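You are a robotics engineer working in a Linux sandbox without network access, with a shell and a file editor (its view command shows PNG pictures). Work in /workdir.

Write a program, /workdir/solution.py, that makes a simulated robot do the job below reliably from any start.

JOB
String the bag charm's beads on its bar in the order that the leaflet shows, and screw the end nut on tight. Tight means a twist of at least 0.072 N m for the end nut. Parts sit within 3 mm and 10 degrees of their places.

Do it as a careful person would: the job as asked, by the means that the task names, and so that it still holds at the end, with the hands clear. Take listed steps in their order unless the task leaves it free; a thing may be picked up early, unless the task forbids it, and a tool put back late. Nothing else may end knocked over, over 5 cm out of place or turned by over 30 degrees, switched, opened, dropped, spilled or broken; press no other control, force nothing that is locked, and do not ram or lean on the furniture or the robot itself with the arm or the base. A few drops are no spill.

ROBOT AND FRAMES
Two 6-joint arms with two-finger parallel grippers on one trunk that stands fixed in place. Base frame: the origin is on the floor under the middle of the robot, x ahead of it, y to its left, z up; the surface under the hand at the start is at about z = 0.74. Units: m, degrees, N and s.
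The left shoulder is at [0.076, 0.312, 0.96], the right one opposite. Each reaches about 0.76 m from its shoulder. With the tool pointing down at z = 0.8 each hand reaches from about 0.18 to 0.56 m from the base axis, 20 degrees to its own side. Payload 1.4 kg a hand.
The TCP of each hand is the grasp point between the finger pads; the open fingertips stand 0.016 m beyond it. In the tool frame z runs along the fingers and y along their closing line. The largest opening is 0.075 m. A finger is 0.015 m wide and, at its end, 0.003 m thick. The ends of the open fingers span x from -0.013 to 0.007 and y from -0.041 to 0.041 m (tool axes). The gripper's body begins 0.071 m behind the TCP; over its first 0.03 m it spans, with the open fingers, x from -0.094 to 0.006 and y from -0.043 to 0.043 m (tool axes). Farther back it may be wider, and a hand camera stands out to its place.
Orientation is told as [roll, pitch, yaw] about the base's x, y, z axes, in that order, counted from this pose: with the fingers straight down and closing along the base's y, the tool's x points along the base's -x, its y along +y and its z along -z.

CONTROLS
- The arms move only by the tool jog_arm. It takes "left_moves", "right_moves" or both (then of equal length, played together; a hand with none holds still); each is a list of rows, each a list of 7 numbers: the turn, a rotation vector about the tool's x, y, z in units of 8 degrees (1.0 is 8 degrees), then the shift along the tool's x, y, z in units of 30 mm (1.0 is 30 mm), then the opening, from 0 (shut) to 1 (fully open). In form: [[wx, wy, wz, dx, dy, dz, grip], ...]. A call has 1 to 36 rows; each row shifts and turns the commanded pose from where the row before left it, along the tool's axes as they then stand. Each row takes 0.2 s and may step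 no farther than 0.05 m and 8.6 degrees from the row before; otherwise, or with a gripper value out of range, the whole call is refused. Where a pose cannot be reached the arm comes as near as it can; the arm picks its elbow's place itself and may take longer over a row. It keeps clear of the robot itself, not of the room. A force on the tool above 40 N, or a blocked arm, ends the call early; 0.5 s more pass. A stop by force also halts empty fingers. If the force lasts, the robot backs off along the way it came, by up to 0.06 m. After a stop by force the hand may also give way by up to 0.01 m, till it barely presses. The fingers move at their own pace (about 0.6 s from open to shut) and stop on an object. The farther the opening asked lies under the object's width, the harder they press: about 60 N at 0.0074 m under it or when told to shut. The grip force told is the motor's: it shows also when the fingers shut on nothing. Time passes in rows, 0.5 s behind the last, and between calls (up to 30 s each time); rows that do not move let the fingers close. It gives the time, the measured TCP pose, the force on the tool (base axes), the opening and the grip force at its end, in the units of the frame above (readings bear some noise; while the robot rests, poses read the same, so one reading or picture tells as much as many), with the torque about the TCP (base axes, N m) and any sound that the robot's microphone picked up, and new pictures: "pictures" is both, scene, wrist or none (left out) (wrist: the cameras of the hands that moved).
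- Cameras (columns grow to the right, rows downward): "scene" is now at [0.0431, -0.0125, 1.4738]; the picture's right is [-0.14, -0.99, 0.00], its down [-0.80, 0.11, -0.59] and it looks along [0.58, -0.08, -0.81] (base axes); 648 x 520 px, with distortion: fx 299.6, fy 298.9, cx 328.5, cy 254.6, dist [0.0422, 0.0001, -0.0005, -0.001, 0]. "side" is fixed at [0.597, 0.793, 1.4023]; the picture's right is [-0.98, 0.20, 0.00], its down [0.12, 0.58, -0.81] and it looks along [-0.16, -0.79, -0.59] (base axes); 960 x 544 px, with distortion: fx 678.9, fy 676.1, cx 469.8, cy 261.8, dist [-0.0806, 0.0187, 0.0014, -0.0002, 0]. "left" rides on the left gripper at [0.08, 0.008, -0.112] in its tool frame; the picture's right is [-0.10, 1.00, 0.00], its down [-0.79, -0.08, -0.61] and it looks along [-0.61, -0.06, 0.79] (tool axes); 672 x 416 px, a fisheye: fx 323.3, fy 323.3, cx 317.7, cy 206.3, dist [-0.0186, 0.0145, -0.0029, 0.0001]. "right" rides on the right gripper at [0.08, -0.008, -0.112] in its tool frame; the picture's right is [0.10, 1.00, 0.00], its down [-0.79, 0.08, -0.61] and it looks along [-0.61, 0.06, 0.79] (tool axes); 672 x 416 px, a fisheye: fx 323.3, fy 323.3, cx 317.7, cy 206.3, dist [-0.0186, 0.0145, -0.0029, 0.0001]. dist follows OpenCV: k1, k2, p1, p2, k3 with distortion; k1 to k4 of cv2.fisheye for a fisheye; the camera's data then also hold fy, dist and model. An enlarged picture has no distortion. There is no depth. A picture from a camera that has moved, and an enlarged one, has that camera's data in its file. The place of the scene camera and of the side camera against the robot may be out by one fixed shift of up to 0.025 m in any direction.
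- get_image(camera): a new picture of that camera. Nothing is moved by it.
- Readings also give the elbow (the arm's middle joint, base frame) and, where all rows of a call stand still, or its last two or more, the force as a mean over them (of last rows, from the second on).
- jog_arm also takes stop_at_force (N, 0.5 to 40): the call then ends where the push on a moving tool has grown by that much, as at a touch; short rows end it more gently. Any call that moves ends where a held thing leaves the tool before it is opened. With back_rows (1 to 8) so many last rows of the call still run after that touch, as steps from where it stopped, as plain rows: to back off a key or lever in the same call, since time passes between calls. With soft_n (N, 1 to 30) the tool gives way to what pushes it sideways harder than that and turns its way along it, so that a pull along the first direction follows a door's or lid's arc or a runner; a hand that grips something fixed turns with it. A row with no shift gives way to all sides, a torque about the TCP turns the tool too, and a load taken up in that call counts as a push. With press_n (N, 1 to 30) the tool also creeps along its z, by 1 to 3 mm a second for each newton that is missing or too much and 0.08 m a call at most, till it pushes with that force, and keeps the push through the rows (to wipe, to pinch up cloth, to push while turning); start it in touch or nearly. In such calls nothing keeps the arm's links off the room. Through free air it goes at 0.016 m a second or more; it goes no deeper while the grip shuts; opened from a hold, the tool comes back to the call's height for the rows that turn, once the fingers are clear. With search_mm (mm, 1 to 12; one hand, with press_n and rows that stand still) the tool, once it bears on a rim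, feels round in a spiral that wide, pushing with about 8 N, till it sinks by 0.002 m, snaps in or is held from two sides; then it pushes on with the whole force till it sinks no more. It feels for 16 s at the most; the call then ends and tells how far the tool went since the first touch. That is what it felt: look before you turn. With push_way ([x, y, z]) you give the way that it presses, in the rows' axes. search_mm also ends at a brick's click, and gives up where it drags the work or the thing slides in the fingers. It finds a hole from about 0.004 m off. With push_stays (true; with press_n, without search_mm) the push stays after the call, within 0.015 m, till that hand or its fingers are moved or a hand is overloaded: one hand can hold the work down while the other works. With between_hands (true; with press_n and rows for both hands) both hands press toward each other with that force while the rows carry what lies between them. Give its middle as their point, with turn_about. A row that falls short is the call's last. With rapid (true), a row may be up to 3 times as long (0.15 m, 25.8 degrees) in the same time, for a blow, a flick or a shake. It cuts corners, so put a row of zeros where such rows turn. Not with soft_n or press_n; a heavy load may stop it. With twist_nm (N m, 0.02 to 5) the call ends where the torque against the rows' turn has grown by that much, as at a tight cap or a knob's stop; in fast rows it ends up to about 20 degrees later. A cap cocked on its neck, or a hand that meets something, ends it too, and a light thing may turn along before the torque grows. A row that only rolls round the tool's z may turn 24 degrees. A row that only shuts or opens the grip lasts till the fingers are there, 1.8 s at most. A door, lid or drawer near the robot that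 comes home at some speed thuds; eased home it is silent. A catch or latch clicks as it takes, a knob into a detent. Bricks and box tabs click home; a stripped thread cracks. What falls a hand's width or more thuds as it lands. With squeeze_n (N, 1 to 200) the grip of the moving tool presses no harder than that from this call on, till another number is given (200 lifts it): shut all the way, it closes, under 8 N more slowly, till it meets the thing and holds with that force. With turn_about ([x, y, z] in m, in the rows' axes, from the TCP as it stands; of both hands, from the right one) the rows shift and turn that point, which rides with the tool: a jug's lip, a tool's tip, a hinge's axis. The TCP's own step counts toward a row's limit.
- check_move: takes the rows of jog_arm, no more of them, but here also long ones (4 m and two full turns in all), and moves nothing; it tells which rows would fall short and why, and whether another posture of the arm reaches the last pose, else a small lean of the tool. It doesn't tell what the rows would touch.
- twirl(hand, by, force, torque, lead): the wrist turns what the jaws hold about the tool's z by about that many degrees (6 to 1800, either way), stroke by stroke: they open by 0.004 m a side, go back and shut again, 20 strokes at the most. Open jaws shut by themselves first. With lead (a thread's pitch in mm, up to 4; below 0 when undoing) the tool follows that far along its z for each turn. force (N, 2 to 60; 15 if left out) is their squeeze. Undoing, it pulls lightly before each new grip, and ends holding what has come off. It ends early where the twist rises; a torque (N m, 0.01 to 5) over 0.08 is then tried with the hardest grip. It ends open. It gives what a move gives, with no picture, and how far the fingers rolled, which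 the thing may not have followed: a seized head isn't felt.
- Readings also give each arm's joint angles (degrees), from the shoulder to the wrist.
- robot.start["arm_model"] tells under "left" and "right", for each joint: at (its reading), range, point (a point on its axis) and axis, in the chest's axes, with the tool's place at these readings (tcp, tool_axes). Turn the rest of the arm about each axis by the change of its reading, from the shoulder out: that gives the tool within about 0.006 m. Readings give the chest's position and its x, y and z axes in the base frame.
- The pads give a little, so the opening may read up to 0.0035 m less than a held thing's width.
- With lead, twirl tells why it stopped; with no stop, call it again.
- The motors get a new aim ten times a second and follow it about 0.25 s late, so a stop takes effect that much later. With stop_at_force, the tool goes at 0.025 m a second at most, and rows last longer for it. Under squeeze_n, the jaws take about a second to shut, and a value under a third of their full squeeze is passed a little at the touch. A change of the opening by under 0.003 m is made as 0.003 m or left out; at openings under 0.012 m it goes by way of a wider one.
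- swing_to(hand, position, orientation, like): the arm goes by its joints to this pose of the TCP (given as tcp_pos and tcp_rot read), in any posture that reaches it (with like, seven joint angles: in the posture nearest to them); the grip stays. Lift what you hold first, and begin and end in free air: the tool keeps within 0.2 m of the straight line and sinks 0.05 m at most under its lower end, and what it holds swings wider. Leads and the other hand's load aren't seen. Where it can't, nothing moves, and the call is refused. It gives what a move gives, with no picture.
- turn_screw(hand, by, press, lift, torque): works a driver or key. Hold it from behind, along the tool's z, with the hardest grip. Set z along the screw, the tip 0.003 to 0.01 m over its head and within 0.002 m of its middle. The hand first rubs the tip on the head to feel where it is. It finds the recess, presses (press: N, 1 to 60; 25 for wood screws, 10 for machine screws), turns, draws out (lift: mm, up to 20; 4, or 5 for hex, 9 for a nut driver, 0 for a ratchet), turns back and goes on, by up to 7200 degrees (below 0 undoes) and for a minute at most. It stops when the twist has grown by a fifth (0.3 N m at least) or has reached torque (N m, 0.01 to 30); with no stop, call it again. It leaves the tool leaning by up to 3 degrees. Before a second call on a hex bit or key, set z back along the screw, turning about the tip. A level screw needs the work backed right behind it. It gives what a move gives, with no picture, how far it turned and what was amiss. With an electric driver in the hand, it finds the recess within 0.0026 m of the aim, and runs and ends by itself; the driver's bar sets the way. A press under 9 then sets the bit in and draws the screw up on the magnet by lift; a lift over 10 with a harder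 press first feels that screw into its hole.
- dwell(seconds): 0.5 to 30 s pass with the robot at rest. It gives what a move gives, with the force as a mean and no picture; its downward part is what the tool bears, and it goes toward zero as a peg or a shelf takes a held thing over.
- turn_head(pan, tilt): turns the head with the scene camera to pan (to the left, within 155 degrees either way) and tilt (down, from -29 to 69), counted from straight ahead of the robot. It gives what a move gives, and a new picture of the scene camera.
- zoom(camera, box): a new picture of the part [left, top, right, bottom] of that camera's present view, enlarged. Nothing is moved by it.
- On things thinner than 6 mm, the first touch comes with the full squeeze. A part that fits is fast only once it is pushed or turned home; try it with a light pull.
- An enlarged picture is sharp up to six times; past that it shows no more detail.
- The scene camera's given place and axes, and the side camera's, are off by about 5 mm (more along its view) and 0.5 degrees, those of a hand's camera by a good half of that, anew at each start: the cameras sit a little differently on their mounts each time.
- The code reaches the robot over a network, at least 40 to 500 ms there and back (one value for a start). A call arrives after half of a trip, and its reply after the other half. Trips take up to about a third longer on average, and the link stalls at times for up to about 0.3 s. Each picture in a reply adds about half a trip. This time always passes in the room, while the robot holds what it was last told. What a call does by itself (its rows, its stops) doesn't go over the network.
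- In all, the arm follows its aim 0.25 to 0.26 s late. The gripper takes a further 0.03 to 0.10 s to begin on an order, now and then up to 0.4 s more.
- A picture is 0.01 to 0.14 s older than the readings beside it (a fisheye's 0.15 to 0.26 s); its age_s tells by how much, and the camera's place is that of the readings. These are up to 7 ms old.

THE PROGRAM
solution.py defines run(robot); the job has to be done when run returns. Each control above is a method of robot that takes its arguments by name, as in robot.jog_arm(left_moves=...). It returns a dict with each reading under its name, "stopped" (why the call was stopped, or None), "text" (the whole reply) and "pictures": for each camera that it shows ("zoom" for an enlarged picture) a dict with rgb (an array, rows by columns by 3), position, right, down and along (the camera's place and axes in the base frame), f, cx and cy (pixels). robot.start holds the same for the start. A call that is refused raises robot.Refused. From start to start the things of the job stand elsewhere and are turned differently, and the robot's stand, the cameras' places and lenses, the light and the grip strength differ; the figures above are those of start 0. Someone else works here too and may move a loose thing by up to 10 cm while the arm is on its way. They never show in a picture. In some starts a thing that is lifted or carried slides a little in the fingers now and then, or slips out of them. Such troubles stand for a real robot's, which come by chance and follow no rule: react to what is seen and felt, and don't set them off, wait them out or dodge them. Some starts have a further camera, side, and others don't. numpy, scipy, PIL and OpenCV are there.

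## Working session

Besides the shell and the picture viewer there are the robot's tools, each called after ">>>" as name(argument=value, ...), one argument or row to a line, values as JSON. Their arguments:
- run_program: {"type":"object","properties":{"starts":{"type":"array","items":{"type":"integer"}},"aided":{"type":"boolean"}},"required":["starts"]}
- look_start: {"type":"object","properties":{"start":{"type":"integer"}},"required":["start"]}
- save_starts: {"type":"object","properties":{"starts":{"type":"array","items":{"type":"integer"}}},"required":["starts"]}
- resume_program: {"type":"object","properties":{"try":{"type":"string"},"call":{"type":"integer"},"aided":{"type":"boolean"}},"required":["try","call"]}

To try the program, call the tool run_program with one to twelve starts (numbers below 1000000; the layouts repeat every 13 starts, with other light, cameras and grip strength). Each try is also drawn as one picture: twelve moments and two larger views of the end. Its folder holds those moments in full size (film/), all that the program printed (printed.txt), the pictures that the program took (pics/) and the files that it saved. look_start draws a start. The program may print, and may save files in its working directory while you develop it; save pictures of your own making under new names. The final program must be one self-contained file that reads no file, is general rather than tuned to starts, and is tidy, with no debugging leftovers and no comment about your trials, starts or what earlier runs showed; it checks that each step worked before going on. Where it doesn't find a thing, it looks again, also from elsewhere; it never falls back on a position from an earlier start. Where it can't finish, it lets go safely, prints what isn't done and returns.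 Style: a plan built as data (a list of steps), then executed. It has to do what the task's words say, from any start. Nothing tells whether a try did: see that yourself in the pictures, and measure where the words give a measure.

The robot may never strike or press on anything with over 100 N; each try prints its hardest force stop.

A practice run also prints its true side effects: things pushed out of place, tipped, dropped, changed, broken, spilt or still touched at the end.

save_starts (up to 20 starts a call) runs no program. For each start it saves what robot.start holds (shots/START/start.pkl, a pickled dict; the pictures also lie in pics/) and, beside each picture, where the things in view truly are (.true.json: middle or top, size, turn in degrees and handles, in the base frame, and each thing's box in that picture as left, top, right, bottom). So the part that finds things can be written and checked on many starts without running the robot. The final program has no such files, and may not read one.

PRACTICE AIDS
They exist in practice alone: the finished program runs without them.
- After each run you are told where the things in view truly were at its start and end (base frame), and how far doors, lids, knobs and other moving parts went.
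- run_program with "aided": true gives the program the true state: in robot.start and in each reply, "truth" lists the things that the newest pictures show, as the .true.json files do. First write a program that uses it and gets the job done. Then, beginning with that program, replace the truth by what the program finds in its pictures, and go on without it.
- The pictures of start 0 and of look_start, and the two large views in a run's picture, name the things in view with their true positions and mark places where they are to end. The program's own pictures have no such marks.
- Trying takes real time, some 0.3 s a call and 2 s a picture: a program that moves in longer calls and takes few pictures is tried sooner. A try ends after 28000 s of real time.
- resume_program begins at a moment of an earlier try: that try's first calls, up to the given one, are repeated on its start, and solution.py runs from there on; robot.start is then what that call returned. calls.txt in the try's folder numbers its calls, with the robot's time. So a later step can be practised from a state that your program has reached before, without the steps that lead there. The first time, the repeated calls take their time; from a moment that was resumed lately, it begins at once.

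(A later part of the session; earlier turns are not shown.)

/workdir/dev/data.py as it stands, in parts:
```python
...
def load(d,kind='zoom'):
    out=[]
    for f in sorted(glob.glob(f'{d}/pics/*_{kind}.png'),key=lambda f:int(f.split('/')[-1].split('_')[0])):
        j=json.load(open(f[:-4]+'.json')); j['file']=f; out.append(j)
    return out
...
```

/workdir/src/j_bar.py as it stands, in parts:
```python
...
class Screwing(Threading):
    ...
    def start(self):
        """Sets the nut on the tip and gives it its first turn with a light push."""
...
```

```bash
cd /workdir && cat src/k_job.py; ls runs/024_start4; python - <<'E'
import json,glob
f=sorted(glob.glob('/workdir/shots/0/**/*.true.json',recursive=True))
print(f)
d=json.load(open(f[0]))
for t in (d if isinstance(d,list) else d.get('things',d)): print(t)
E
```

```text
# ---------------------------------------------------------------------------------------------- the job

class Job:
    HEAD_POSES = [(5, 55), (-6, 50), (15, 52), (0, 60)]

    def __init__(self, robot):
        self.robot = robot
        self.arms = [Arm(robot, 'left'), Arm(robot, 'right')]
        self.site = Site(self.arms)
        self.whole, self.head_turns = None, 0
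        self.order, self.stations, self.screwing = [], {}, None
        self.failed_grasps, self.false_sightings, self.offered = [], [], None

    def turn_head(self):
        pan, tilt = self.HEAD_POSES[self.head_turns % len(self.HEAD_POSES)]
        self.head_turns += 1
        self.whole = self.robot.turn_head(pan=pan, tilt=tilt)['pictures']['scene']

    def zoom(self, centre, width):
        """An enlarged picture from the scene camera, about width across at centre."""
        whole = View(self.whole)
        size = np.array(whole.rgb.shape[1::-1]) - 1
        half = np.minimum(size / size[0] * whole.K[0, 0] * width / 2 / norm(centre - whole.camera.p), size / 2)
        middle = np.clip(whole.pixel(centre - self.site.offset), half, size - half)
        reply = self.robot.zoom(camera='scene', box=[int(v) for v in (*middle - half, *middle + half)])
        keep(reply)  #DEV
        view = View(reply['pictures']['zoom'])
        view.camera = view.camera.shifted(self.site.offset)
        return view

    def nearer_arm(self, point):
        return min(self.arms, key=lambda arm: norm(arm.chain.base - point))

    def peer_at(self, point, height, back, tilt=45):
        """Puts the nearer hand where its camera has a point in view, with the fingers above and short of it."""
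        arm = self.nearer_arm(point)
        arm.opening = WIDEST
        self.site.park(self.site.other(arm))
        yaw = azimuth(point - arm.chain.base) + arm.sign * 10 * (self.head_turns % 3 - 1)
        self.site.travel(arm, Pose(*over_foot(point + height * UP, yaw, tilt, ahead=-back)))
        return arm

    def clear_hands(self):
        """Puts down what a hand holds, and takes both hands out of the way."""
        for arm in self.arms:
            if arm.kind:
                arm.shift(0.02 * UP)
            if arm.kind and arm.width > 5 * MM:
                self.site.park(self.site.other(arm))
                self.site.sightings.insert(0, set_down(self.site, arm, self.stations[arm.kind is END_NUT]))
            elif arm.opening == 0 or arm.pose.p[2] < 0.9:
                let_go(arm)
        for arm in self.arms:
            self.site.park(arm)

    def see_furniture(self):
        """The leaflet, the boards and the block, each time seen with the head turned another way."""
        self.turn_head()
        furniture = Furniture.seen_in(self.zoom(np.array([0.6, 0.05, 0.79]), 1.0 if self.head_turns % 3 else 1.3))
        if furniture is None:
            raise Trouble('the block with the bar and the leaflet were not found')
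        return furniture

    def look_round(self):
        """Finds the furniture and reads the order of the beads."""
        self.clear_hands()
        self.site.furniture = self.see_furniture()
        self.clear_hands()
        leaflet = self.site.furniture.leaflet
        self.order = read_leaflet(self.zoom(leaflet.p, 0.58), leaflet)

    def calibrate(self):
        for arm in self.arms:
            arm.calibrate()

    def register(self):
        """Shifts what the scene camera saw to where a hand sees the bar, and plans how to work there."""
        site, tip = self.site, self.site.furniture.tip
        view = self.peer_at(tip, 0.035, 0.04).look(tip, 0.065)
        shift = (find_tip(view, site.bar, Pose(tip, np.eye(3)), 0.045).p - tip) * [1, 1, 0]
        site.offset = site.offset + shift
        for pose in site.furniture.leaflet, site.furniture.block, *site.furniture.boards:
            pose.p = pose.p + shift
        self.plan_stations()

    def plan_stations(self):
        self.stations = {turning: {(arm, tilt): station(self.site, arm, tilt, turning)
                                   for arm in self.arms for tilt in THREADING_LEANS} for turning in (False, True)}

    def note(self, sightings):
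        """Keeps the likeliest sighting for each place, with less trust in those that proved false before."""
        for one in sightings:
            one.score *= 0.4 ** sum(one.kind is false.kind and norm(one.pose.p - false.pose.p) < 0.015
                                    for false in self.false_sightings)
        self.site.sightings = apart(self.site.sightings + sightings, 0.012)
        log('survey', ' '.join(f'{s.kind.name[:3]}{s.score:.0f}' for s in self.site.sightings[:16]))  #DEV

    def scan_table(self, rows, reach):
        """Looks for the loose parts with the scene camera, in rows so far ahead of the bar."""
        furniture, found = self.site.furniture, []
        kinds = [kind for kind in BEADS + [END_NUT] if kind not in self.site.strung]
        for x, y in zip(*grid(rows, np.arange(-reach, reach + 0.01, 0.19))):
            centre = np.array([furniture.block.p[0] + x, furniture.block.p[1] + y, BOARD_TOP])
            found += sight_parts(self.zoom(centre, 0.3), centre, furniture, kinds)
        self.note(found)

    def survey(self):
        self.clear_hands()
        self.site.sightings = []
        self.scan_table([0.03, -0.16], 0.38)

    def regroup(self):
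        """Looks at the whole table anew. The block counts as moved only if two looks agree on its new place."""
        self.clear_hands()
        known, seen = self.site.furniture, self.see_furniture()
        log('regroup', (seen.block.p - known.block.p) / MM, len(seen.boards), len(known.boards))  #DEV
        if len(seen.boards) >= len(known.boards):
            known.boards, known.leaflet = seen.boards, seen.leaflet
        if norm(seen.block.p - known.block.p) > 0.012 > norm(seen.block.p - self.see_furniture().block.p):
            known.block = seen.block
            self.plan_stations()
        self.survey()

    def search(self, kind):
        """Looks for a part with the hands' cameras from close by, spot by spot, till one shows it plainly."""
        furniture = self.site.furniture
        for x, y in zip(*grid([-0.02, 0.1, -0.15], [0.08, 0.21, 0.34, -0.08, -0.21, -0.34])):
            spot = np.array([furniture.block.p[0] + x, furniture.block.p[1] + y, BOARD_TOP])
            try:
                view = self.peer_at(spot, 0.1, 0.08, 20).look(spot, 0.11)
            except Trouble:
                continue
            self.note(sight_parts(view, spot, furniture, [kind]))
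            if self.trust(kind) > 14:
                return

    def trust(self, kind):
        return getattr(self.site.best(kind), 'score', 0.0)

    def locate(self, kind):
        """The best sighting of a part; while that is doubtful, it looks farther afield and then from close by."""
        doubts = sum(false.kind is kind for false in self.false_sightings)
        if self.trust(kind) < (12 if doubts else 8):
            self.clear_hands()
            self.scan_table([0.18, 0.0, -0.15, -0.3], 0.475)
        if self.trust(kind) < (12 if doubts > 1 else 5):
            self.search(kind)
        if self.site.best(kind) is None:
            raise Lost(f'the {kind.name} was not found')
        return self.site.best(kind)

    def take(self, kind):
        """Picks a part up; gives the arm and its station, or no station if the part has to be set down again."""
        site, stations, sighting = self.site, self.stations[kind is END_NUT], self.locate(kind)
        grasp = part = None
        self.false_sightings.append(sighting)
        for turn in range(4):
            chosen, to_bar = choose_grasp(site, sighting, stations, self.failed_grasps, grasp)
            settled, grasp = grasp and (chosen.like(grasp) or turn == 3 and chosen.arm is grasp.arm), chosen
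            log(' grasp', grasp.arm.side, grasp.yaw, grasp.tilt, grasp.rise / MM, grasp.ahead / MM, grasp.cost, to_bar)  #DEV
            grasp.arm.opening = grasp.opening
            if settled:
                break
            self.failed_grasps.append(grasp)
            site.park(site.other(grasp.arm))
            site.travel(grasp.arm, grasp.pose(kind.shape, sighting.pose).shifted(0.055 * UP))
            part = recognise(grasp.arm, kind, sighting.pose.p, 0.03)
            log(' seen', (part.p - sighting.pose.p) / MM, tilt_of(kind.shape, part.axis), truly(kind))  #DEV
            sighting.pose = Pose(sighting.pose.p, part.R)
            self.failed_grasps.pop()
        self.false_sightings.pop()
        self.failed_grasps.append(grasp)
        pick(grasp, kind, part)
        self.failed_grasps.clear()
        site.forget(sighting)
        return grasp.arm, stations[grasp.arm, grasp.tilt] if to_bar else None

    def fetch(self, kind):
        """Gets a part into a hand that can hold it upright over the bar, setting it down between grasps as needed."""
        for _ in range(5):
            arm, place = self.take(kind)
            if place:
                self.offered = kind
                return arm, place
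            self.site.sightings.insert(0, set_down(self.site, arm, self.stations[kind is END_NUT]))
        raise Trouble(f'the {kind.name} would not stand upright')

    def on_bar(self, kind):
        """Whether a part sits on top of the strung beads, by the scene camera or else by a hand's camera."""
        shape, furniture = kind.shape, self.site.furniture
        place = furniture.tip - (self.site.free - shape.top) * UP
        self.clear_hands()
        view = self.zoom(place, 0.3)
        fit = find(view, shape, place, shape.attitudes([0]), 5 * MM, per_mm=3.6, depth=2 * MM, tilt=3)
        misfit = kind.misfit(view.colours_about(fit.pose.p, 0.7 * shape.radius) / furniture.table_colour(view, place))
        show('stack', view, shape, fit, (fit.pose.p - place) / MM, misfit)  #DEV
        if fit.score > 9 and misfit < 0.7 and norm(view.level_with(fit.pose.p, place) - place) < 4 * MM:
            return True
        try:
            seen = recognise(self.peer_at(place, 0.04, 0.06), kind, place, 0.02)
        except Lost:
            return False
        log(' peered', (seen.p - place) / MM, tilt_of(shape, seen.axis))  #DEV
        return tilt_of(shape, seen.axis) < 20 and norm(seen.p - place) < 0.022

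    def string(self, kind):
        if not (self.offered is kind and self.on_bar(kind)):
            threading = Threading(self.site, *self.fetch(kind))
            threading.attempt(threading.put_on)
            if not self.on_bar(kind):
                raise Lost(f'the {kind.name} is not on the bar')
        tell(kind)  #DEV
        self.site.strung.append(kind)

    def start_nut(self):
        if not (self.screwing and self.screwing.holder.kind is None and self.on_bar(END_NUT)):
            self.screwing = Screwing(self.site, *self.fetch(END_NUT))
            self.screwing.start()

    def tighten_nut(self):
        try:
            self.screwing.tighten()
        except Lost:
            self.regroup()
            self.start_nut()
            self.screwing.tighten()


@dataclass
class Step:
    title: str
    action: callable
    regroup: callable
    attempts: int = 4


def execute(plan):
    """Carries out the steps in order, regrouping and trying again after trouble; gives those that are left undone."""
    for number, step in enumerate(plan):
        log('=====', step.title.replace('string the ', '').replace('start the end ', '').replace('screw the end nut ', ''))  #DEV
        for attempt in range(step.attempts):
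            try:
                if attempt:
                    step.regroup()
                step.action()
                break
            except Trouble as trouble:
                print(f'Trying to {step.title}: {trouble}.')
                log('!!', trouble)  #DEV
        else:
            return plan[number:]
    return []


def run(robot):
    job = Job(robot)
    undone = execute([Step('find the bar and read the leaflet', job.look_round, job.clear_hands),
                      Step("check the hands' cameras", job.calibrate, job.clear_hands),
                      Step('measure where the bar stands', job.register, job.look_round),
                      Step('find the parts', job.survey, job.clear_hands)])
    plan = [*[Step(f'string the {kind.name}', partial(job.string, kind), job.regroup, 10) for kind in job.order],
            Step('start the end nut', job.start_nut, job.regroup, 10),
            Step('screw the end nut tight', job.tighten_nut, job.regroup, 6)]
    undone = undone + plan if undone else execute(plan)
    undone += execute([Step('take the hands clear', job.clear_hands, lambda: None)])
    print('Not done: ' + '; '.join(step.title for step in undone) + '.' if undone else 'The charm is finished.')
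calls.txt
film
film.png
ims.pkl
log.txt
meta.pkl
pics
printed.txt
solution.py
['/workdir/shots/0/pics/000_left.true.json', '/workdir/shots/0/pics/000_right.true.json', '/workdir/shots/0/pics/000_scene.true.json', '/workdir/shots/0/pics/000_side.true.json']
{'name': 'gold spacer bead', 'centre': [0.56, 0.209, 0.757], 'size': [0.016, 0.016, 0.01], 'yaw': -131.0, 'tilt': 0, 'foot_top_z': [0.752, 0.762]}
{'name': 'teal round bead', 'centre': [0.568, -0.191, 0.76], 'size': [0.02, 0.02, 0.017], 'yaw': 21.0, 'tilt': 0, 'foot_top_z': [0.752, 0.769], 'box': [49, 261, 57, 270]}
{'name': 'white hexagon bead', 'centre': [0.528, -0.19, 0.759], 'size': [0.018, 0.021, 0.015], 'yaw': -69.0, 'tilt': 0, 'foot_top_z': [0.752, 0.767], 'box': [40, 248, 49, 259]}
{'name': 'pink melon bead', 'centre': [0.551, 0.113, 0.762], 'size': [0.027, 0.027, 0.021], 'yaw': 86.0, 'tilt': 0, 'foot_top_z': [0.752, 0.773], 'box': [136, 255, 151, 269]}
{'name': 'yellow cube bead', 'centre': [0.581, 0.294, 0.748], 'size': [0.023, 0.023, 0.016], 'yaw': 105.0, 'tilt': 180, 'foot_top_z': [0.74, 0.756]}
{'name': 'purple round bead', 'centre': [0.484, 0.22, 0.76], 'size': [0.02, 0.02, 0.017], 'yaw': 172.0, 'tilt': 0, 'foot_top_z': [0.752, 0.769], 'box': [172, 226, 184, 239]}
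{'name': 'black spacer bead', 'centre': [0.471, -0.129, 0.745], 'size': [0.016, 0.016, 0.01], 'yaw': -89.0, 'tilt': 0, 'foot_top_z': [0.74, 0.75], 'box': [45, 226, 52, 234]}
{'name': 'end nut', 'centre': [0.482, -0.178, 0.76], 'size': [0.016, 0.016, 0.017], 'yaw': -145.0, 'tilt': 0, 'foot_top_z': [0.752, 0.769], 'box': [32, 233, 41, 243]}
```

```bash
cd /workdir && grep -n -B12 -A6 "fell short" runs/024_start35/log.txt | cut -c1-170 | head -120
```

```text
74-   46 bar 40/0.56 [ 3.1 -0.7  7. ]
75-   47 hold 39/0.67 [ 3.9  0.1 10.6] [-0.   0.1  1. ] 18.3
76-   48 jaws 24/0.61 [-1.1 -0.9  2.2] [-5.2 -0.6 -2. ]
77-   49 side 10/0.65 0.22 1.02
78-   50 bar 45/0.46 [ 8.2 -4.3  0.2]
79-   51 bar 43/0.55 [-0.   0.1 -0. ]
80-  gauge [-4.9  6.8  9.8] [-9.   4.7] T[546, 13, 907]|7 d-0.7 
81-   52 hold 37/0.65 [ 4.  -0.2 11.3] [-0.1 -0.   1. ] 18.3
82-   53 jaws 10/0.43 [7.  1.5 7. ] [ 0.  -0.7  0.1]
83-!- the other hand's camera does not show the right fingers
84-   54 hold 37/0.66 [ 3.6  0.3 10.9] [-0.   0.1  1. ] 18.3
85-   55 bar 28/0.14 [17.9  4.7 -2.7]
86:!- the right arm fell short by 60 mm
87:!! the right arm fell short by 60 mm
88-  put [ 0.4 -0.   0.7] 36 35
89-  touch [2.7 2.7]
90-  now T[460, -18, 748]|0
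91-regroup [ 2.6 -1.5  0. ] 2 2
92-survey whi38 gre38 bla31 pin29 yel25 pur21 tea21 red19 bla18 bla14 whi13 end13 whi13 whi12 whi11 whi10
93-   56 stack -5/0.30 [-4.4 -0.7 -3.4] 8.88
94:!! the right arm fell short by 37 mm
95-regroup [-0.5  0.5  0. ] 2 2
96-survey whi38 gre37 bla35 pin33 yel24 pur21 red21 bla20 bla19 bla19 tea17 end14 whi13 whi12 whi11 bla11
97-   57 stack -16/0.12 [-1.7  3.4 -1.2] 1.44
98-   58 rec 6/0.22 False
99-   59 rec 3/0.29 False
100-   60 rec 2/0.31 False
--
187-  gauge [  0.9  -0.3 -11.1] [-0.7  0.4] T[551, 5, 885]|1 d-0.1 
188-   125 stack 42/0.63 [ 3.   0.6 -5.6] 0
189-  now T[550, 5, 810]|0
190-===== pink melon bead
191- grasp left -84 40 0 -3 2.68 True
192-   126 rec 59/0.72 True
193- seen [18.7 16.3 10. ] 5.68 T[588, 113, 762]|0
194- grasp left -84 40 0 -3 1.27 True
195-   127 fol 52/0.63 [ 3.8 -0.9 -1. ]
196-   128 fol 52/0.64 [-0.  -0.8 -0.4]
197-   129 fol 52/0.63 [ 0.1 -1.1 -0.1]
198-   130 fol 51/0.67 [ 1.2 -0.4  0.9]
199:!! the left arm fell short by 37 mm
200-regroup [-0.6 -1.1  0. ] 2 2
201-survey gre35 pin33 bla30 yel27 pur21 bla19 red18 bla18 end14 bla11 end9 end8 end7 bla7
202- grasp left -18 40 0 0 0.06 True
203-   131 rec 63/0.70 True
204- seen [-1.4 12.6 10.7] 4.53 T[588, 113, 762]|0
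205- grasp left -18 40 0 0 -1.43 True
```

```bash
cd /workdir && cat src/g_site.py src/h_plan.py
```

```text
# ----------------------------------------------------------------------------------------------- the site

def hand_balls(opening):
    """Rows of centre and radius, in the tool's frame, of balls that cover a hand; the large ones allow a margin."""
    balls = [(x, side * (opening / 2 / MM + 1.5), 14.5, 1.5) for x in (4.5, 1.5, -1.5, -4.5, -7) for side in (1, -1)]
    for z in 11, 7, 2, -4, -11, -20, -31, -44, -58:
        radius = np.interp(z, [-58, -10, 16], [13, 3.7, 1.5])
        balls += [(x, side * (opening / 2 / MM + radius), z, radius)
                  for x in (7 - min(radius, 5), -7 - 0.8 * (16 - z) + radius) for side in (1, -1)]
    balls += [(x, y, -86, 26) for x in (-78, -44, -10) for y in (-26, 0, 26)]
    balls += [(-44, 0, -125, 48), (-44, 0, -166, 50), (15, 0, -112, 24), (48, 0, -112, 24), (80, 0, -112, 29)]
    return np.array(balls) * MM


def carried(balls, p, R):
    """The centres of the balls for each tool pose."""
    return p[..., None, :] + balls[:, :3] @ np.swapaxes(R, -1, -2)


@dataclass
class Solid:
    """A box, given by its middle and half sizes, grown by radius about its own z."""
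    pose: Pose
    half: tuple
    radius: float = 0.0

    @classmethod
    def post(cls, foot, radius, height):
        return cls(Pose(foot + UP * height / 2, np.eye(3)), (0, 0, height / 2), radius)

    def distance(self, points):
        over = np.abs(self.pose.local(points)) - self.half
        plan = norm(np.maximum(over[..., :2], 0)) + np.minimum(over[..., :2].max(-1), 0) - self.radius
        return np.where((plan > 0) & (over[..., 2] > 0), np.hypot(plan, over[..., 2]), np.maximum(plan, over[..., 2]))


def clearance(solids, balls, p, R):
    centres = carried(balls, p, R)
    return np.min([(solid.distance(centres) - balls[:, 3]).min(-1) for solid in solids], axis=0)


class Site:
    """What stands where, as the scene camera saw it, and the ways of the arms around it."""
    PLINTH = Solid(Pose(np.array([-0.2, 0, 0.67]), np.eye(3)), (0.38, 0.8, 0.19))
    HALF_WIDTH = 0.6

    def __init__(self, arms):
        self.arms = arms
        self.furniture = None
        self.sightings, self.strung = [], []
        self.offset = np.zeros(3)

    @property
    def free(self):
        """How much of the bar stands over the beads."""
        return BAR_LENGTH - sum(2 * kind.shape.top for kind in self.strung)

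    @property
    def bar(self):
        return bar_end(self.free, self.strung[-1].shape if self.strung else None)

    def crown(self, eye, cap):
        """What shows from eye of the last beads on the bar under a cap, all about the last bead's middle."""
        *_, under, last = [kind.shape for kind in self.strung]
        crown, drop = last.past(eye, [cap]), (last.top + under.top) * UP
        if not (last.sides or under.sides):
            crown = crown.joined(under.past(eye + drop, [last.corners + drop]), -drop)
            crown.extent = drop[2] + under.top
        return crown

    def other(self, arm):
        return self.arms[1 - self.arms.index(arm)]

    def best(self, kind):
        return next((sighting for sighting in self.sightings if sighting.kind is kind), None)

    def forget(self, sighting):
        self.sightings = [other for other in self.sightings if other is not sighting]

    def solids(self, but=None):
        """Everything to keep clear of, but for one sighting."""
        furniture = self.furniture
        solids = [self.PLINTH, Solid(Pose(np.array([0.5, 0, TABLE - 0.1]), np.eye(3)), (1, 1, 0.1)),
                  Solid(furniture.leaflet, LEAFLET.corners.max(0) + 6 * MM)]
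        solids += [Solid(Pose(furniture.block.p + [0, side * (self.HALF_WIDTH + 0.2), 0], np.eye(3)), (1, 0.2, 1))
                   for side in (1, -1)]
        solids.append(Solid.post(furniture.block.p, 0.018, BAR_ABOVE_BLOCK + 0.012))
        solids += [Solid(top.shifted(UP * shape.bottom / 2), np.ptp(shape.corners, axis=0) / 2)
                   for top, shape in furniture.tops]
        posts = [(pin, 2 * MM, 7 * MM) for board in furniture.boards for pin in board.place(PINS)
                 if but is None or norm((pin - but.pose.p)[:2]) > 5 * MM]
        for sighting in self.sightings:
            if sighting is not but and (sighting.score > 20 or sighting is self.best(sighting.kind)):
                rise = sighting.kind.shape.depth(sighting.pose.R)
                posts.append((sighting.pose.p - rise * UP, sighting.kind.shape.radius + 2 * MM, 2 * rise))
        return solids + [Solid.post(*post) for post in posts]

    def hand_solids(self, pose, opening=0.04):
        balls = hand_balls(opening)
        balls = balls[(balls[:, 3] > 4.5 * MM) | (balls[:, 2] > 12 * MM) & (balls[:, 0] > 3 * MM)]
        return [Solid.post(centre - UP * radius, radius, 2 * radius)
                for centre, radius in zip(pose.place(balls[:, :3]), balls[:, 3])]

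    def route(self, arm, goal):
        """The shortest of a few ways to a goal, raised or drawn in, that keeps clear of everything."""
        solids = self.solids() + self.hand_solids(self.other(arm).pose) if self.furniture else [self.PLINTH]
        balls = hand_balls(max(arm.width, arm.opening))
        if arm.kind:
            balls = np.vstack([balls, [*arm.hold.p, arm.kind.shape.extent]])
        ends = [arm.pose, goal]
        needed = [min(0.014, clearance(solids, balls, end.p, end.R) - 2 * MM) for end in ends]
        ways = []
        for height in 0.0, 0.81, 0.85, 0.89, 0.93, 0.97, 1.02:
            for pulls in (0, 0), (0.07, 0), (0, 0.07), (0.07, 0.07), (0.15, 0.15):
                lifted = [end.shifted(UP * max(height - end.p[2], 0)) for end in ends]
                drawn = [end.shifted(unit((arm.chain.base - end.p) * [1, 1, 0]) * pull) for end, pull in zip(lifted, pulls)]
                for way in ([ends[0], lifted[0], *drawn, lifted[1], ends[1]], [ends[0], *drawn, ends[1]]):
                    ways.append(way)
        best, best_gap = None, -np.inf
        for way in sorted(ways, key=lambda way: norm(np.diff([pose.p for pose in way], axis=0)).sum()):
            if min(arm.chain.margin(pose.p, pose.R) for pose in way[1:-1]) < min(2.0, arm.chain.margin(arm.pose.p, arm.pose.R)):
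                continue
            legs = [joint_line(arm.chain, *leg) for leg in zip(way, way[1:])]
            p, R = (np.array([getattr(pose, part) for leg in legs for pose in leg]) for part in 'pR')
            wanted = np.min([need + 0.2 * norm(p - end.p) for need, end in zip(needed, ends)] + [p[:, 0] * 0 + 0.014], 0)
            gap = (clearance(solids, balls, p, R) - wanted).min() if len(p) else 0.0
            if gap > best_gap:
                best, best_gap = legs, gap
            if gap >= 0:
                break
        if best_gap < -0.012:
            raise Trouble(f'the {arm.side} arm has no clear way')
        if best_gap < 0: log('tight route', best_gap / MM)  #DEV
        stride = 2 if arm.kind else 3
        return [pose for leg in best if leg for pose in leg[stride - 1:-1:stride] + leg[-1:] * 2]

    def travel(self, arm, goal):
        arm.ease(goal, [pose.shifted(-arm.lag.p) for pose in self.route(arm, goal.shifted(15 * MM * UP))])

    def park(self, arm):
        """Takes a hand out of the way and out of the scene camera's view."""
        y = self.furniture.block.p[1] + arm.sign * 0.4 if self.furniture else arm.sign * 0.33
        goal = Pose(np.array([0.25, y, 0.98]), lean(0, 0))
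        if norm(goal.p - arm.pose.p) > 0.02:
            arm.move(*self.route(arm, goal))


def joint_line(chain, begin, end):
    """Poses a short way apart from begin to end, along which the joints turn evenly."""
    first, last = chain.inverse(begin.p, begin.R), chain.inverse(end.p, end.R)
    count = int(np.ceil(max(norm(end.p - begin.p) / 0.013, np.abs(last - first).max() / 3) - 0.05))
    return [chain.forward(first + (last - first) * (k + 1) / count) for k in range(count)]


# ---------------------------------------------------------------------------------------- choosing grasps

LEANS = np.array([-33, -24, -15, -6, 3, 12, 21, 30, 35, 40, 45])
THREADING_LEANS = (30, 35, 40, 45)
REGRASP_COST = 6.0
UPRIGHT = 13.0


def upward(shape, axis):
    return -axis if shape.mirrored and axis[2] < 0 else axis


def tilt_of(shape, axis):
    return angle_between(upward(shape, axis), UP)


def over_foot(foot, yaw, tilt, rise=0.0, ahead=0.0):
    """Tool positions and axes that put the fingers' lowest edge just over a foot point."""
    R = lean(yaw, tilt)
    edge = TIPS + np.interp(tilt, [-30, 0, 35], [-6 * MM, 0, CORNER[0]])[..., None] * [1, 0, 0]
    forward = euler('Z', yaw)[..., 0]
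    p = foot + np.asarray(2 * MM + rise)[..., None] * UP + np.asarray(ahead)[..., None] * forward
    return p - (R @ edge[..., None])[..., 0], R


def reach_cost(arm, p, R, lifts):
    margin = np.min([arm.chain.margin(p + lift * UP, R) for lift in lifts], axis=0)
    return np.where(margin > 5, np.maximum(22 - margin, 0) / 9, np.inf)


@dataclass
class Grasp:
    arm: Arm
    yaw: float
    tilt: float
    rise: float
    ahead: float
    opening: float
    cost: float

    def pose(self, shape, part):
        """The hand's pose. It stays short of a glossy ball, whose mirroring rim makes it look farther than it is.

        A tall part is left to stand out under the fingers, where it shows from the side.
        """
        depth, ahead = shape.depth(part.R), self.ahead - (3 if shape is ROUND else 1) * MM
        return Pose(*over_foot(part.p - depth * UP, self.yaw, self.tilt, max(self.rise, depth - 7.5 * MM), ahead))

    def like(self, other):
        return self.arm is other.arm and abs(wrap(self.yaw - other.yaw)) < 16 and abs(self.tilt - other.tilt) < 11


def jaw_cost(shape, part, closing):
    """How badly jaws closing along these level directions would seat on a part."""
    if shape is ROUND:
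        return 0.0 * closing[:, 0]
    if tilt_of(shape, part.axis) > 35:
        off = np.abs(wrap(azimuth(closing) - azimuth(part.axis), 90))
        return 0.0 * off if shape is MELON else np.where(off < 13, off / 8, np.inf)
    if not shape.sides:
        return 0.0 * closing[:, 0]
    pitch = 360 / shape.sides
    return (np.abs(wrap(azimuth(closing @ part.R) - pitch / 2, pitch)) / 25) ** 2


def grasps(site, arm, sighting):
    """For each bearing and lean of the hand, the best way to take a part without touching anything else."""
    shape, part = sighting.kind.shape, sighting.pose
    yaws = np.arange(-180, 180, 6) + (azimuth(part.axis) if tilt_of(shape, part.axis) > UPRIGHT else 0)
    yaw, tilt = grid(wrap(yaws), LEANS)
    foot = part.p - shape.depth(part.R) * UP
    p, R = over_foot(foot, yaw, tilt)
    cost = (reach_cost(arm, p, R, (0, 0.06)) + jaw_cost(shape, part, R[..., 1])
            + np.abs(wrap(yaw - azimuth(part.p - arm.chain.base))) / 120 + np.abs(tilt - 38) / 60)
    yaw, tilt, cost = (column[np.isfinite(cost)] for column in (yaw, tilt, cost))
    solids = [solid for solid in site.solids(but=sighting) if solid.distance(part.p) < 0.22]
    across = np.ptp(shape.corners @ part.R.T @ lean(yaw, tilt)[..., 1].T, axis=0)
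    variants = [(rise * MM, ahead * MM, play * MM) for rise in (0, 2, 4) for ahead in (0, 3, -3) for play in (15, 9)]
    costs = []
    for rise, ahead, play in variants:
        p, R = over_foot(foot + 3 * MM * UP, yaw, tilt, rise, ahead)
        gap = clearance(solids, hand_balls(np.median(across) + play), p, R) / MM if len(yaw) else cost
        shallow = max(0.0, rise + abs(ahead) + 6 * MM - shape.depth(part.R)) / MM
        costs.append(cost + np.maximum(3.5 - gap, 0) * 1.2 + np.where(gap < -1, np.inf, 0) + 0.4 * shallow
                     + (rise + abs(ahead)) / (5 * MM) + (15 * MM - play) / (8 * MM))
    costs = np.array(costs)
    return [Grasp(arm, yaw[k], tilt[k], *variants[best][:2], across[k] + variants[best][2], costs[best, k])
            for k, best in enumerate(costs.argmin(0)) if np.isfinite(costs[best, k])]


@dataclass
class Station:
    """How to work at the bar: the holding hand's bearing, how far it can turn a nut, and poses to watch from."""
    cost: float = np.inf
    yaw: float = 0.0
    tilt: float = 0.0
    sweep: float = 0.0
    watches: tuple = ()


def viewpoints(site, watcher, holding, yaw):
    """Up to three poses from which the watcher sees the bar's tip across the holder's view, and the first's cost."""
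    across, distance, dip, aside = grid(range(70, 131, 10), [0.19, 0.215, 0.24, 0.27], [15, 22], range(-36, 37, 12))
    bearing = yaw - watcher.sign * across
    eye = site.furniture.tip - euler('ZY', bearing, dip)[..., 0] * distance[:, None]
    R = lean(bearing + aside, 55)
    p = eye - R @ watcher.mount.p
    cost = (reach_cost(watcher, p, R, (0, 0.02)) + np.abs(across - 105) / 25 + (distance - 0.19) / 0.06
            + np.abs(aside) / 70 + dip / 50)
    near = np.argsort(cost)[:90]
    gap = clearance(site.hand_solids(holding) + site.solids()[:5], hand_balls(0.05), p[near], R[near])
    cost = cost[near] + np.where(gap > 0.015, np.maximum(0.035 - gap, 0) / 0.015, np.inf)
    chosen = []
    for k in near[np.argsort(cost)[:np.isfinite(cost).sum()]]:
        if all(abs(across[k] - across[other]) > 10 or dip[k] != dip[other] for other in chosen):
            chosen.append(k)
    return cost.min(), tuple(Pose(p[k], R[k]) for k in chosen[:3])


def station(site, arm, tilt, turning):
    yaws = np.arange(-110, 111, 10)
    p, R = over_foot(site.furniture.tip, yaws, tilt + 0 * yaws)
    costs = reach_cost(arm, p, R, (-0.015, 0.045))
    best = Station()
    for k in np.flatnonzero(np.isfinite(costs)):
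        sweep = min(90, 10 * (k - np.flatnonzero(np.append(True, np.isinf(costs[:k]))).max()))
        cost, watches = viewpoints(site, site.other(arm), Pose(p[k], R[k]), yaws[k])
        cost += costs[k] + ((90 - sweep) / 15 if sweep >= 40 else np.inf) if turning else costs[k]
        if cost < best.cost:
            best = Station(cost, yaws[k], tilt, sweep, watches)
    return best


class Bench:
    """Free places on the table to set a part down for a better grasp, with what each way of reaching them costs."""
    YAWS = np.arange(-180, 180, 12)

    def __init__(self, site, sighting, stations):
        solids = site.solids(but=sighting)
        spots = np.column_stack(grid(np.arange(0.3, 0.47, 0.03), np.arange(-0.3, 0.31, 0.04), [TABLE]))
        room = np.min([solid.distance(spots + 8 * MM * UP) for solid in solids[2:]], axis=0)
        self.spots = spots[room > 0.035]
        spot, yaw, tilt = grid(np.arange(len(self.spots)), self.YAWS, LEANS)
        p, R = over_foot(self.spots[spot], yaw, tilt)
        large = hand_balls(0.035)[hand_balls(0.035)[:, 3] > 6 * MM]
        self.costs = {}
        for arm in site.arms:
            cost = reach_cost(arm, p, R, (0, 0.06)) + np.abs(wrap(yaw - azimuth(p - arm.chain.base))) / 120
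            open_ = np.isfinite(cost)
            cost[open_] += np.where(clearance(solids, large, p[open_], R[open_]) > 6 * MM, 0, np.inf)
            self.costs[arm] = cost.reshape(len(self.spots), len(self.YAWS), len(LEANS))
        self.to_bar = np.min([self.costs[arm][..., list(LEANS).index(tilt)].min(1) + place.cost
                              for (arm, tilt), place in stations.items()], axis=0)
        self.to_stand = np.min([costs[..., -1] for costs in self.costs.values()], axis=0)

    def best_put(self, arm, shape, axis, origin):
        """The cost, spot, bearing and lean for setting down a part whose axis is given in the tool's frame."""
        best = (np.inf,)
        carry = norm(self.spots - origin)[:, None] / 0.5
        for k, R in enumerate(lean(0, LEANS)):
            way = upward(shape, R @ axis)
            off = angle_between(way, UP)
            if off < 17:
                onward = np.minimum(self.to_bar, self.to_bar.min() + REGRASP_COST)[:, None] + off / 8
            else:
                ends = (0, 180) if shape.mirrored and off > 84 else (0,)
                stand = np.min([np.roll(self.to_stand, -round((azimuth(-way) + end) / 12), 1) for end in ends], axis=0)
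                astray = min(abs(off - rest) for rest in shape.rests[1:])
                onward = REGRASP_COST + self.to_bar.min() + np.minimum(stand, REGRASP_COST) + (astray / 7) ** 2
            cost = self.costs[arm][..., k] + onward + carry
            if cost.min() < best[0]:
                spot, yaw = np.unravel_index(cost.argmin(), cost.shape)
                best = (cost.min(), self.spots[spot], self.YAWS[yaw], LEANS[k])
        return best


def choose_grasp(site, sighting, stations, failed, present=None):
    """The grasp that gets a part onto the bar most surely, and whether it can go there without being set down."""
    shape = sighting.kind.shape
    options = [grasp for arm in site.arms for grasp in grasps(site, arm, sighting)]
    for grasp in options:
        grasp.cost += 2.5 * sum(grasp.like(other) for other in failed)
        grasp.cost -= 1.5 * (present is not None and grasp.like(present))
    upright = tilt_of(shape, sighting.pose.axis) < UPRIGHT
    plans = [(grasp.cost + stations[grasp.arm, grasp.tilt].cost, grasp, True) for grasp in options
             if upright and grasp.tilt in THREADING_LEANS]
    if min([plan[0] for plan in plans], default=np.inf) > min(place.cost for place in stations.values()) + REGRASP_COST:
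        bench = Bench(site, sighting, stations)
        plans += [(grasp.cost + REGRASP_COST + bench.best_put(
            grasp.arm, shape, lean(grasp.yaw, grasp.tilt).T @ sighting.pose.axis, sighting.pose.p)[0], grasp, False)
            for grasp in options]
    cost, grasp, to_bar = min(plans, key=lambda plan: plan[0], default=(np.inf, None, False))
    if not np.isfinite(cost):
        raise Trouble(f'no hand can take the {sighting.kind.name} where it lies')
    return grasp, to_bar
```

```bash
cd /workdir && sed -n 55,74p runs/024_start35/log.txt | cut -c1-170; head -3 runs/024_start35/calls.txt | cut -c1-400; grep -n "zoom" runs/024_start35/calls.txt | wc -l; python - <<'E'
import pickle
m=pickle.load(open('/workdir/runs/024_start35/meta.pkl','rb'))
for i in (50,52,53,54,55,56,130): print(i,m[i]['tag'],m[i]['n'],m[i]['cam'][0].round(3),m[i]['p'].round(3))
E
```

```text
   35 side 6/0.43 -0.25 1.16
  gauge [-0.8  1.4 -5.6] [-1.7  4.7] T[550, 7, 888]|3 d0.8 
   36 stack 36/0.56 [ 1.8 -0.9 -2.8] 0
  now T[550, 5, 781]|0
===== teal round bead
 grasp right 90 35 0 3 3.58 True
   37 rec 27/0.46 True
 seen [ 9.7 18.6  3.7] 3.74 T[556, -75, 748]|0
 grasp right 90 35 0 3 2.09 True
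   38 fol 26/0.46 [ 2.  -4.2  3.1]
   39 fol 24/0.44 [ 1.6 -4.6  2.3]
   40 fol 25/0.45 [ 1.8 -2.7  1.4]
   41 fol 20/0.41 [-1.4  2.4 -0.7]
  miss [-1.3  0.3 -3.3]
  left [-1.4 -0.2 -1.4]
   42 hold 34/0.59 [ 4.6 -0.7 10. ] [-0.1  0.   1. ] 18.3
   43 hold 37/0.65 [ 3.7  0.2 11. ] [-0.   0.1  1. ] 18.3
   44 bar 41/0.47 [ 1.8 29.3 12.6]
   45 jaws 34/0.60 [-1.2 -1.3  5.7] [-4.1 -0.7 -7.5]
   46 bar 40/0.56 [ 3.1 -0.7  7. ]
1 1.8 s jog_arm
2 4.0 s jog_arm
3 5.6 s turn_head
462
50 bar 47 [ 0.445 -0.057  0.979] [0.565 0.015 0.902]
52 hold 49 [ 0.447 -0.07   0.959] [0.561 0.011 0.918]
53 jaws 50 [0.477 0.209 0.955] [ 0.568 -0.017  0.92 ]
54 hold 51 [ 0.442 -0.074  1.031] [0.554 0.003 0.977]
55 bar 52 [ 0.442 -0.074  1.031] [0.583 0.019 0.899]
56 stack 64 [ 0.076 -0.026  1.48 ] [ 0.55  -0.011  0.791]
130 fol 124 [0.597 0.255 0.844] [0.614 0.111 0.773]
```

```bash
cd /workdir && awk '{c[$4]++} $4=="zoom"{z++; if (z>=47 && z<=56) print z-1, $0}' runs/024_start35/calls.txt; ls runs/024_start35/pics | sed -n 45,70p; ls runs/024_start35/film; cat runs/024_start35/printed.txt
```

```text
46 87 203.3 s zoom
47 88 204.3 s zoom
48 89 204.9 s zoom
49 91 209.7 s zoom
50 92 210.2 s zoom
51 95 217.2 s zoom
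52 96 217.8 s zoom
53 109 250.2 s zoom
54 111 273.2 s zoom
55 112 274.8 s zoom
040_zoom.json
040_zoom.png
042_zoom.json
042_zoom.png
047_zoom.json
047_zoom.png
050_zoom.json
050_zoom.png
051_zoom.json
051_zoom.png
055_zoom.json
055_zoom.png
056_zoom.json
056_zoom.png
057_zoom.json
057_zoom.png
058_zoom.json
058_zoom.png
061_zoom.json
061_zoom.png
062_zoom.json
062_zoom.png
064_zoom.json
064_zoom.png
065_zoom.json
065_zoom.png
00_0s.png
01_313s.png
02_1005s.png
03_1564s.png
04_1769s.png
05_1911s.png
06_2052s.png
07_2141s.png
08_2184s.png
09_2217s.png
10_2260s.png
11_2304s.png
Trying to string the teal round bead: the right arm fell short by 60 mm.
Trying to string the teal round bead: the right arm fell short by 37 mm.
Trying to string the pink melon bead: the left arm fell short by 37 mm.
Trying to string the yellow cube bead: the hand's camera does not show the bar's tip.
Trying to string the black spacer bead: the hand's camera does not show the bar's tip.
Trying to string the black spacer bead: the hand's camera does not show the bar's tip.
The charm is finished.
```

```bash
cd /workdir && sed -n 86,112p runs/024_start35/calls.txt | tr '\n' ';'; cat > solution.py <<'E'
def run(robot):
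    print(robot.start['text'][:1500])
E
```

```text
86 202.5 s zoom;87 203.3 s zoom;88 204.3 s zoom;89 204.9 s zoom;90 209.3 s jog_arm;91 209.7 s zoom;92 210.2 s zoom;93 213.5 s jog_arm;94 216.8 s jog_arm;95 217.2 s zoom;96 217.8 s zoom;97 220.4 s jog_arm;98 221.9 s jog_arm;99 223.4 s jog_arm;100 227.7 s jog_arm;101 235.9 s jog_arm;102 237.6 s jog_arm;103 239.2 s jog_arm;104 241.0 s jog_arm;105 243.3 s jog_arm;106 243.7 s get_image;107 248.2 s jog_arm;108 249.7 s turn_head;109 250.2 s zoom;110 272.9 s jog_arm;111 273.2 s zoom;112 274.8 s zoom;
```

>>> resume_program(
  try="024_start35",
  call=97,
)

```text
start 35: the program ran to its end; ended at 221 s after 0 calls; force stops 0; side effects: charm bead teal is still touched; picture: runs/025_start35/film.png
truly, at the start (base frame, m): gold spacer bead middle [0.547, 0.186, 0.757], turned 6.0 degrees; teal round bead middle [0.556, -0.075, 0.748], turned 15.0 degrees; white hexagon bead middle [0.522, -0.242, 0.759], turned 18.0 degrees; pink melon bead middle [0.588, 0.113, 0.762], turned 179.0 degrees; yellow cube bead middle [0.578, 0.236, 0.76], turned 48.0 degrees; purple round bead middle [0.501, 0.246, 0.76], turned -15.0 degrees; black spacer bead middle [0.449, -0.16, 0.745], turned -90.0 degrees; end nut middle [0.571, -0.233, 0.76], turned 78.0 degrees; bead board middle [0.54, -0.165, 0.749], turned -90.0 degrees; charm bar middle [0.55, 0.005, 0.819], turned -90.0 degrees; red round bead middle [0.568, -0.14, 0.76], turned -90.0 degrees; beading block middle [0.55, 0.005, 0.756], turned -90.0 degrees; green hexagon bead middle [0.513, 0.116, 0.759], turned -95.0 degrees
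truly, at the end (base frame, m): gold spacer bead middle [0.55, 0.005, 0.781], turned -25.0 degrees; teal round bead middle [0.54, 0.011, 0.931], turned -41.0 degrees; white hexagon bead middle [0.522, -0.242, 0.759], turned 18.0 degrees; pink melon bead middle [0.588, 0.113, 0.762], turned 179.0 degrees; yellow cube bead middle [0.578, 0.236, 0.76], turned 48.0 degrees; purple round bead middle [0.501, 0.246, 0.76], turned -15.0 degrees; black spacer bead middle [0.449, -0.16, 0.745], turned -90.0 degrees; end nut middle [0.571, -0.233, 0.76], turned 78.0 degrees; charm bar middle [0.55, 0.005, 0.819], turned -90.0 degrees; beading block middle [0.55, 0.005, 0.756], turned -90.0 degrees; green hexagon bead middle [0.513, 0.116, 0.759], turned -95.0 degrees; bead board middle [0.545, 0.164, 0.749], turned -95.0 degrees; red round bead middle [0.568, -0.14, 0.76], turned -90.0 degrees; bag charm leaflet middle [0.762, -0.039, 0.873], turned -95.0 degrees; bead board middle [0.54, -0.165, 0.749], turned -90.0 degrees
t: 220.4
left_tcp_pos: [0.5164, 0.0761, 0.9576]
left_tcp_rot: [0.7, -55.6, -70.8]
left_contact_force: [0.1, 0.2, 0.0]
left_ft_torque: [0.0, 0.03, 0.02]
left_width: 0.03
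left_finger_force: 0.1
left_joint angles: [15.9, 26.7, 0.0, 88.8, 23.8, 48.1, -38.4]
left_elbow: [0.194, 0.2621, 1.196]
right_tcp_pos: [0.5549, 0.0137, 0.9607]
right_tcp_rot: [-0.4, -34.8, 30.1]
right_contact_force: [-0.1, -1.2, -0.1]
right_ft_torque: [0.0, 0.05, 0.05]
right_width: 0.018
right_finger_force: 20.5
right_joint angles: [32.7, 62.5, 0.0, 17.6, 65.2, 91.9, 2.2]
right_elbow: [0.2739, -0.1629, 1.082]
right hand out of reach, approached as far as the arm can: row 2 (row 2: the arm can't take that pose from this posture; short by 0.03 m and 1.0 degrees)
right joints allow a turn about the tool's z of: [110.0, -120.0]
chest position: [-0.0001, 0.0001, 0.9601]
chest axes: [[1.0, 0.0, 0.0], [0.0, 1.0, 0.0], [0.0, 0.0, 1.0]]
head pan, tilt: [5.0, 55.0]
```

```bash
cd /workdir && ls shots dev; cat src/e_survey.py | sed -n 1,175p
```

```text
dev:
aided.py
base.py
data.py
ed.py
exp1.py
exp10.py
exp11.py
exp2.py
exp3.py
exp4.py
exp5.py
exp6.py
exp7.py
exp8.py
exp9.py
kin.py
lab.py
nuts.pkl
prelude.py
sides.py
sideview.py
tips.py
wide.py

shots:
0
1
10
1001
1002
11
12
13
14
2
26
27
3
4
5
6
7
8
9


# ------------------------------------------------------------------------------------------------ survey

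BOARD_TOP, BLOCK_TOP, LEAFLET_MIDDLE, LEAFLET_TILT = TABLE - BOARD.bottom, TABLE - BLOCK.bottom, TABLE + 0.131, 60
BAR_ABOVE_BLOCK, BAR_LENGTH = 0.117, 0.113
PAPER = 1.3


@dataclass(eq=False)
class Sighting:
    kind: Kind
    pose: Pose
    score: float


def apart(found, distance):
    """The best of each cluster, best first."""
    kept = []
    for one in sorted(found, key=lambda one: -one.score):
        if all(norm(one.pose.p - other.pose.p) > distance for other in kept):
            kept.append(one)
    return kept


def covers(view, corners, point, margin=0.0):
    """Whether the point lies within the outline of a convex body in the picture, or within margin of it."""
    hull = cv2.convexHull(view.pixel(corners).astype(np.float32))
    pixels_off = -cv2.pointPolygonTest(hull, tuple(map(float, view.pixel(point))), True)
    return pixels_off * norm(point - view.camera.p) / view.K[0, 0] < margin


def scan(view, shape, height, turns, per_mm, least, taken=()):
    """Poses of a large thing whose middle is at a known height, anywhere in the picture but on taken ones."""
    def settled(fit):
        return replace(fit, pose=Pose(view.drop(fit.pose.p, height), fit.pose.R))

    seeds = np.column_stack(grid(np.arange(0.33, 0.9, 0.1), np.arange(-0.5, 0.55, 0.1), [height]))
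    rough = [settled(find(view, shape, seed, turns, 0.055, per_mm=per_mm, tries=1, tilt=3))
             for seed in seeds[view.shows(seeds)]]
    free = [fit for fit in rough if not any(covers(view, corners, fit.pose.p) for corners in taken)]
    fine = [settled(find(view, shape, fit.pose.p, turns, 0.012, (0.97, 1, 1.03), 1.3 * per_mm, tilt=3))
            for fit in apart(free, shape.extent)[:4]]
    return [fit.pose for fit in apart(fine, shape.extent) if fit.score > least]


def outside(pose, shape, points):
    """How far the points are outside the plan of a box; below zero inside it."""
    return (np.abs(pose.local(points)[..., :2]) - shape.corners[:, :2].max(0)).max(-1)


def level(pose):
    return Pose(pose.p, euler('Z', azimuth(pose.R[:, 0])))


@dataclass
class Furniture:
    leaflet: Pose
    boards: list
    block: Pose

    @classmethod
    def seen_in(cls, view):
        yaws = np.arange(-20, 21, 4)
        leaflets = scan(view, LEAFLET, LEAFLET_MIDDLE, euler('ZY', yaws, -LEAFLET_TILT), 0.5, 450)
        taken = [leaflet.place(LEAFLET.corners) for leaflet in leaflets[:1]]
        boards = scan(view, BOARD, BOARD_TOP, euler('Z', yaws), 1.2, 260, taken)
        taken += [board.place(BOARD.corners) for board in boards]
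        blocks = scan(view, BLOCK, BLOCK_TOP, euler('Z', yaws), 1.3, 120, taken)
        return cls(leaflets[0], [level(board) for board in boards], level(blocks[0])) if leaflets and blocks else None

    @property
    def tip(self):
        return self.block.p + BAR_ABOVE_BLOCK * UP

    @property
    def tops(self):
        return [(board, BOARD) for board in self.boards] + [(self.block, BLOCK)]

    def floor(self, points, border=0.0):
        """The height of the top under each point; boards and the block count as wider by border."""
        height = np.full(np.shape(points)[:-1], TABLE)
        for pose, shape in self.tops:
            height = np.where(outside(pose, shape, points) < border, pose.p[2], height)
        return height

    def rest(self, view, point, rise):
        """Where a thing lies that is seen in line with the point and has its middle rise above its top."""
        on_table = view.drop(point, TABLE + rise)
        for pose, shape in self.tops:
            on_top = view.drop(point, pose.p[2] + rise)
            if outside(pose, shape, on_top) + outside(pose, shape, on_table) < 7 * MM:
                return on_top
        return on_table

    def table_colour(self, view, near):
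        points = np.column_stack(grid(np.arange(0.25, 0.7, 0.02), np.arange(-0.6, 0.6, 0.02), [TABLE]))
        points = points[view.shows(points) & (self.floor(points, 0.03) == TABLE)]
        return np.median(view.colours(points[np.argsort(norm(points - near))[:50]]), 0)


def small_things(view, centre):
    """Points in line with everything in an enlarged picture that has a bead's size and a closed outline."""
    patch = Patch(view, centre, 0.2, 2.0)
    maps = patch.edge_maps(1.0 * MM)
    pose = Pose(UP * patch.distance, patch.camera.R.T)
    scores = [patch.sweep(maps, shape, [pose], 0.185, 2) for shape in (SPACER, ROUND, MELON, CUBE, NUT)]
    best, offsets = np.max([score[0] for score, _ in scores], axis=0).astype(np.float32), scores[0][1]
    rows, columns = np.nonzero((best == cv2.dilate(best, np.ones((13, 13)))) & (best > 3))
    order = np.argsort(-best[rows, columns])
    return [patch.camera.place(patch.ray(patch.middle + offsets[[columns[k], rows[k]]]) * patch.distance)
            for k in order]


def sight(view, kind, place, grey, furniture):
    """Fits a part at a place in the scene camera's picture, also as lying half hidden behind a board or the block."""
    shape = kind.shape
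    fit = find(view, shape, place, shape.attitudes(shape.rests, 15), 5 * MM, per_mm=3.6, tries=3, depth=2 * MM, tilt=8)
    if fit.score < 10:
        faint = find(view, shape.bare(), place, shape.attitudes(shape.rests, 30), 5 * MM, per_mm=1.7, tries=2,
                     depth=2 * MM, tilt=8)
        fit = max(fit, faint, key=lambda one: one.score)
    rest = furniture.rest(view, fit.pose.p, shape.depth(fit.pose.R))
    behind = view.drop(place, TABLE + 7 * MM)
    for top, body in furniture.tops:
        corners = top.place(body.corners)
        if 0 < outside(top, body, behind) < 0.04 and covers(view, corners, behind + 5 * MM * unit(top.p - behind)) \
                and norm(top.p - view.camera.p) < norm(behind - view.camera.p):
            part = find(view, shape, behind, shape.attitudes(range(0, 91, 22), 20), 7 * MM, per_mm=3.6,
                        hidden=[corners], depth=2 * MM)
            if part.score > fit.score:
                fit, rest = part, view.drop(part.pose.p, TABLE + shape.depth(part.pose.R))
    misfit = kind.misfit(view.colours_about(fit.pose.p, 0.7 * shape.radius) / grey)
    return Sighting(kind, Pose(rest, fit.pose.R), (fit.score + 3) * 10 * MM / shape.extent * max(0.0, 1 - 0.6 * misfit))


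def sight_parts(view, centre, furniture, kinds):
    """The parts of these kinds that lie about in an enlarged picture."""
    bar = np.array([furniture.block.p, furniture.tip, furniture.tip + [0, MM, 0]])
    spots = [point for point in small_things(view, centre) if view.shows(point, 24)
             and not covers(view, furniture.leaflet.place(LEAFLET.corners), point, -8 * MM)
             and not covers(view, bar, point, 9 * MM)]
    sightings = []
    for point in spots[:30]:
        place = furniture.rest(view, point, 8 * MM)
        grey = furniture.table_colour(view, place)
        colours = view.colours_about(place, 5.5 * MM) / grey
        sightings += [sight(view, kind, place, grey, furniture) for kind in kinds if kind.misfit(colours) < 1.3]
    return [sighting for sighting in sightings if sighting.score > 6]


def read_leaflet(view, leaflet):
    """The beads in the order of the leaflet's panels, by the part drawn in the top right corner of each.

    The panels stand five to a row; the first shows the bar and the last the end nut.
    """
    def ink(right, down):
        across, along = grid(right + np.linspace(-5, 5, 9), down + np.linspace(-4, 4, 9))
        points = leaflet.place(LEAFLET.corners.max(0) - np.column_stack([along, across, 0 * along]) * MM)
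        if not view.shows(points).all():
            raise Trouble('part of the leaflet is out of view')
        return view.colours(points)

    corners = [(78.3 + 80.4 * column, 39.4 + 87.6 * row) for row in range(2) for column in range(5)]
    icons = [PAPER * ink(right, down) / np.median(ink(right - 8, down + 22), 0) for right, down in corners]
    drawn = [icon.min() < 0.82 * PAPER for icon in icons] + [False]
    *beads, nut = icons[1:max(2, drawn.index(False))]
    misfits = np.array([[kind.misfit(icon) for kind in BEADS] for icon in beads]).reshape(-1, len(BEADS))
    paleness = np.array([[typical(icon)[1] - np.mean(kind.saturation) for kind in BEADS] for icon in beads])
    panels, kinds = linear_sum_assignment(misfits + paleness.reshape(misfits.shape) ** 2)
    log('leaflet', [BEADS[k].name[:3] for k in kinds], misfits[panels, kinds], END_NUT.misfit(nut))  #DEV
    room = BAR_LENGTH - sum(2 * BEADS[k].shape.top for k in kinds)
    if not 2 * MM < room < 0.015 or misfits[panels, kinds].max() > 0.9 or typical(nut)[1] > 0.35:
        raise Trouble('the leaflet could not be read')
    return [BEADS[k] for k in kinds]
```

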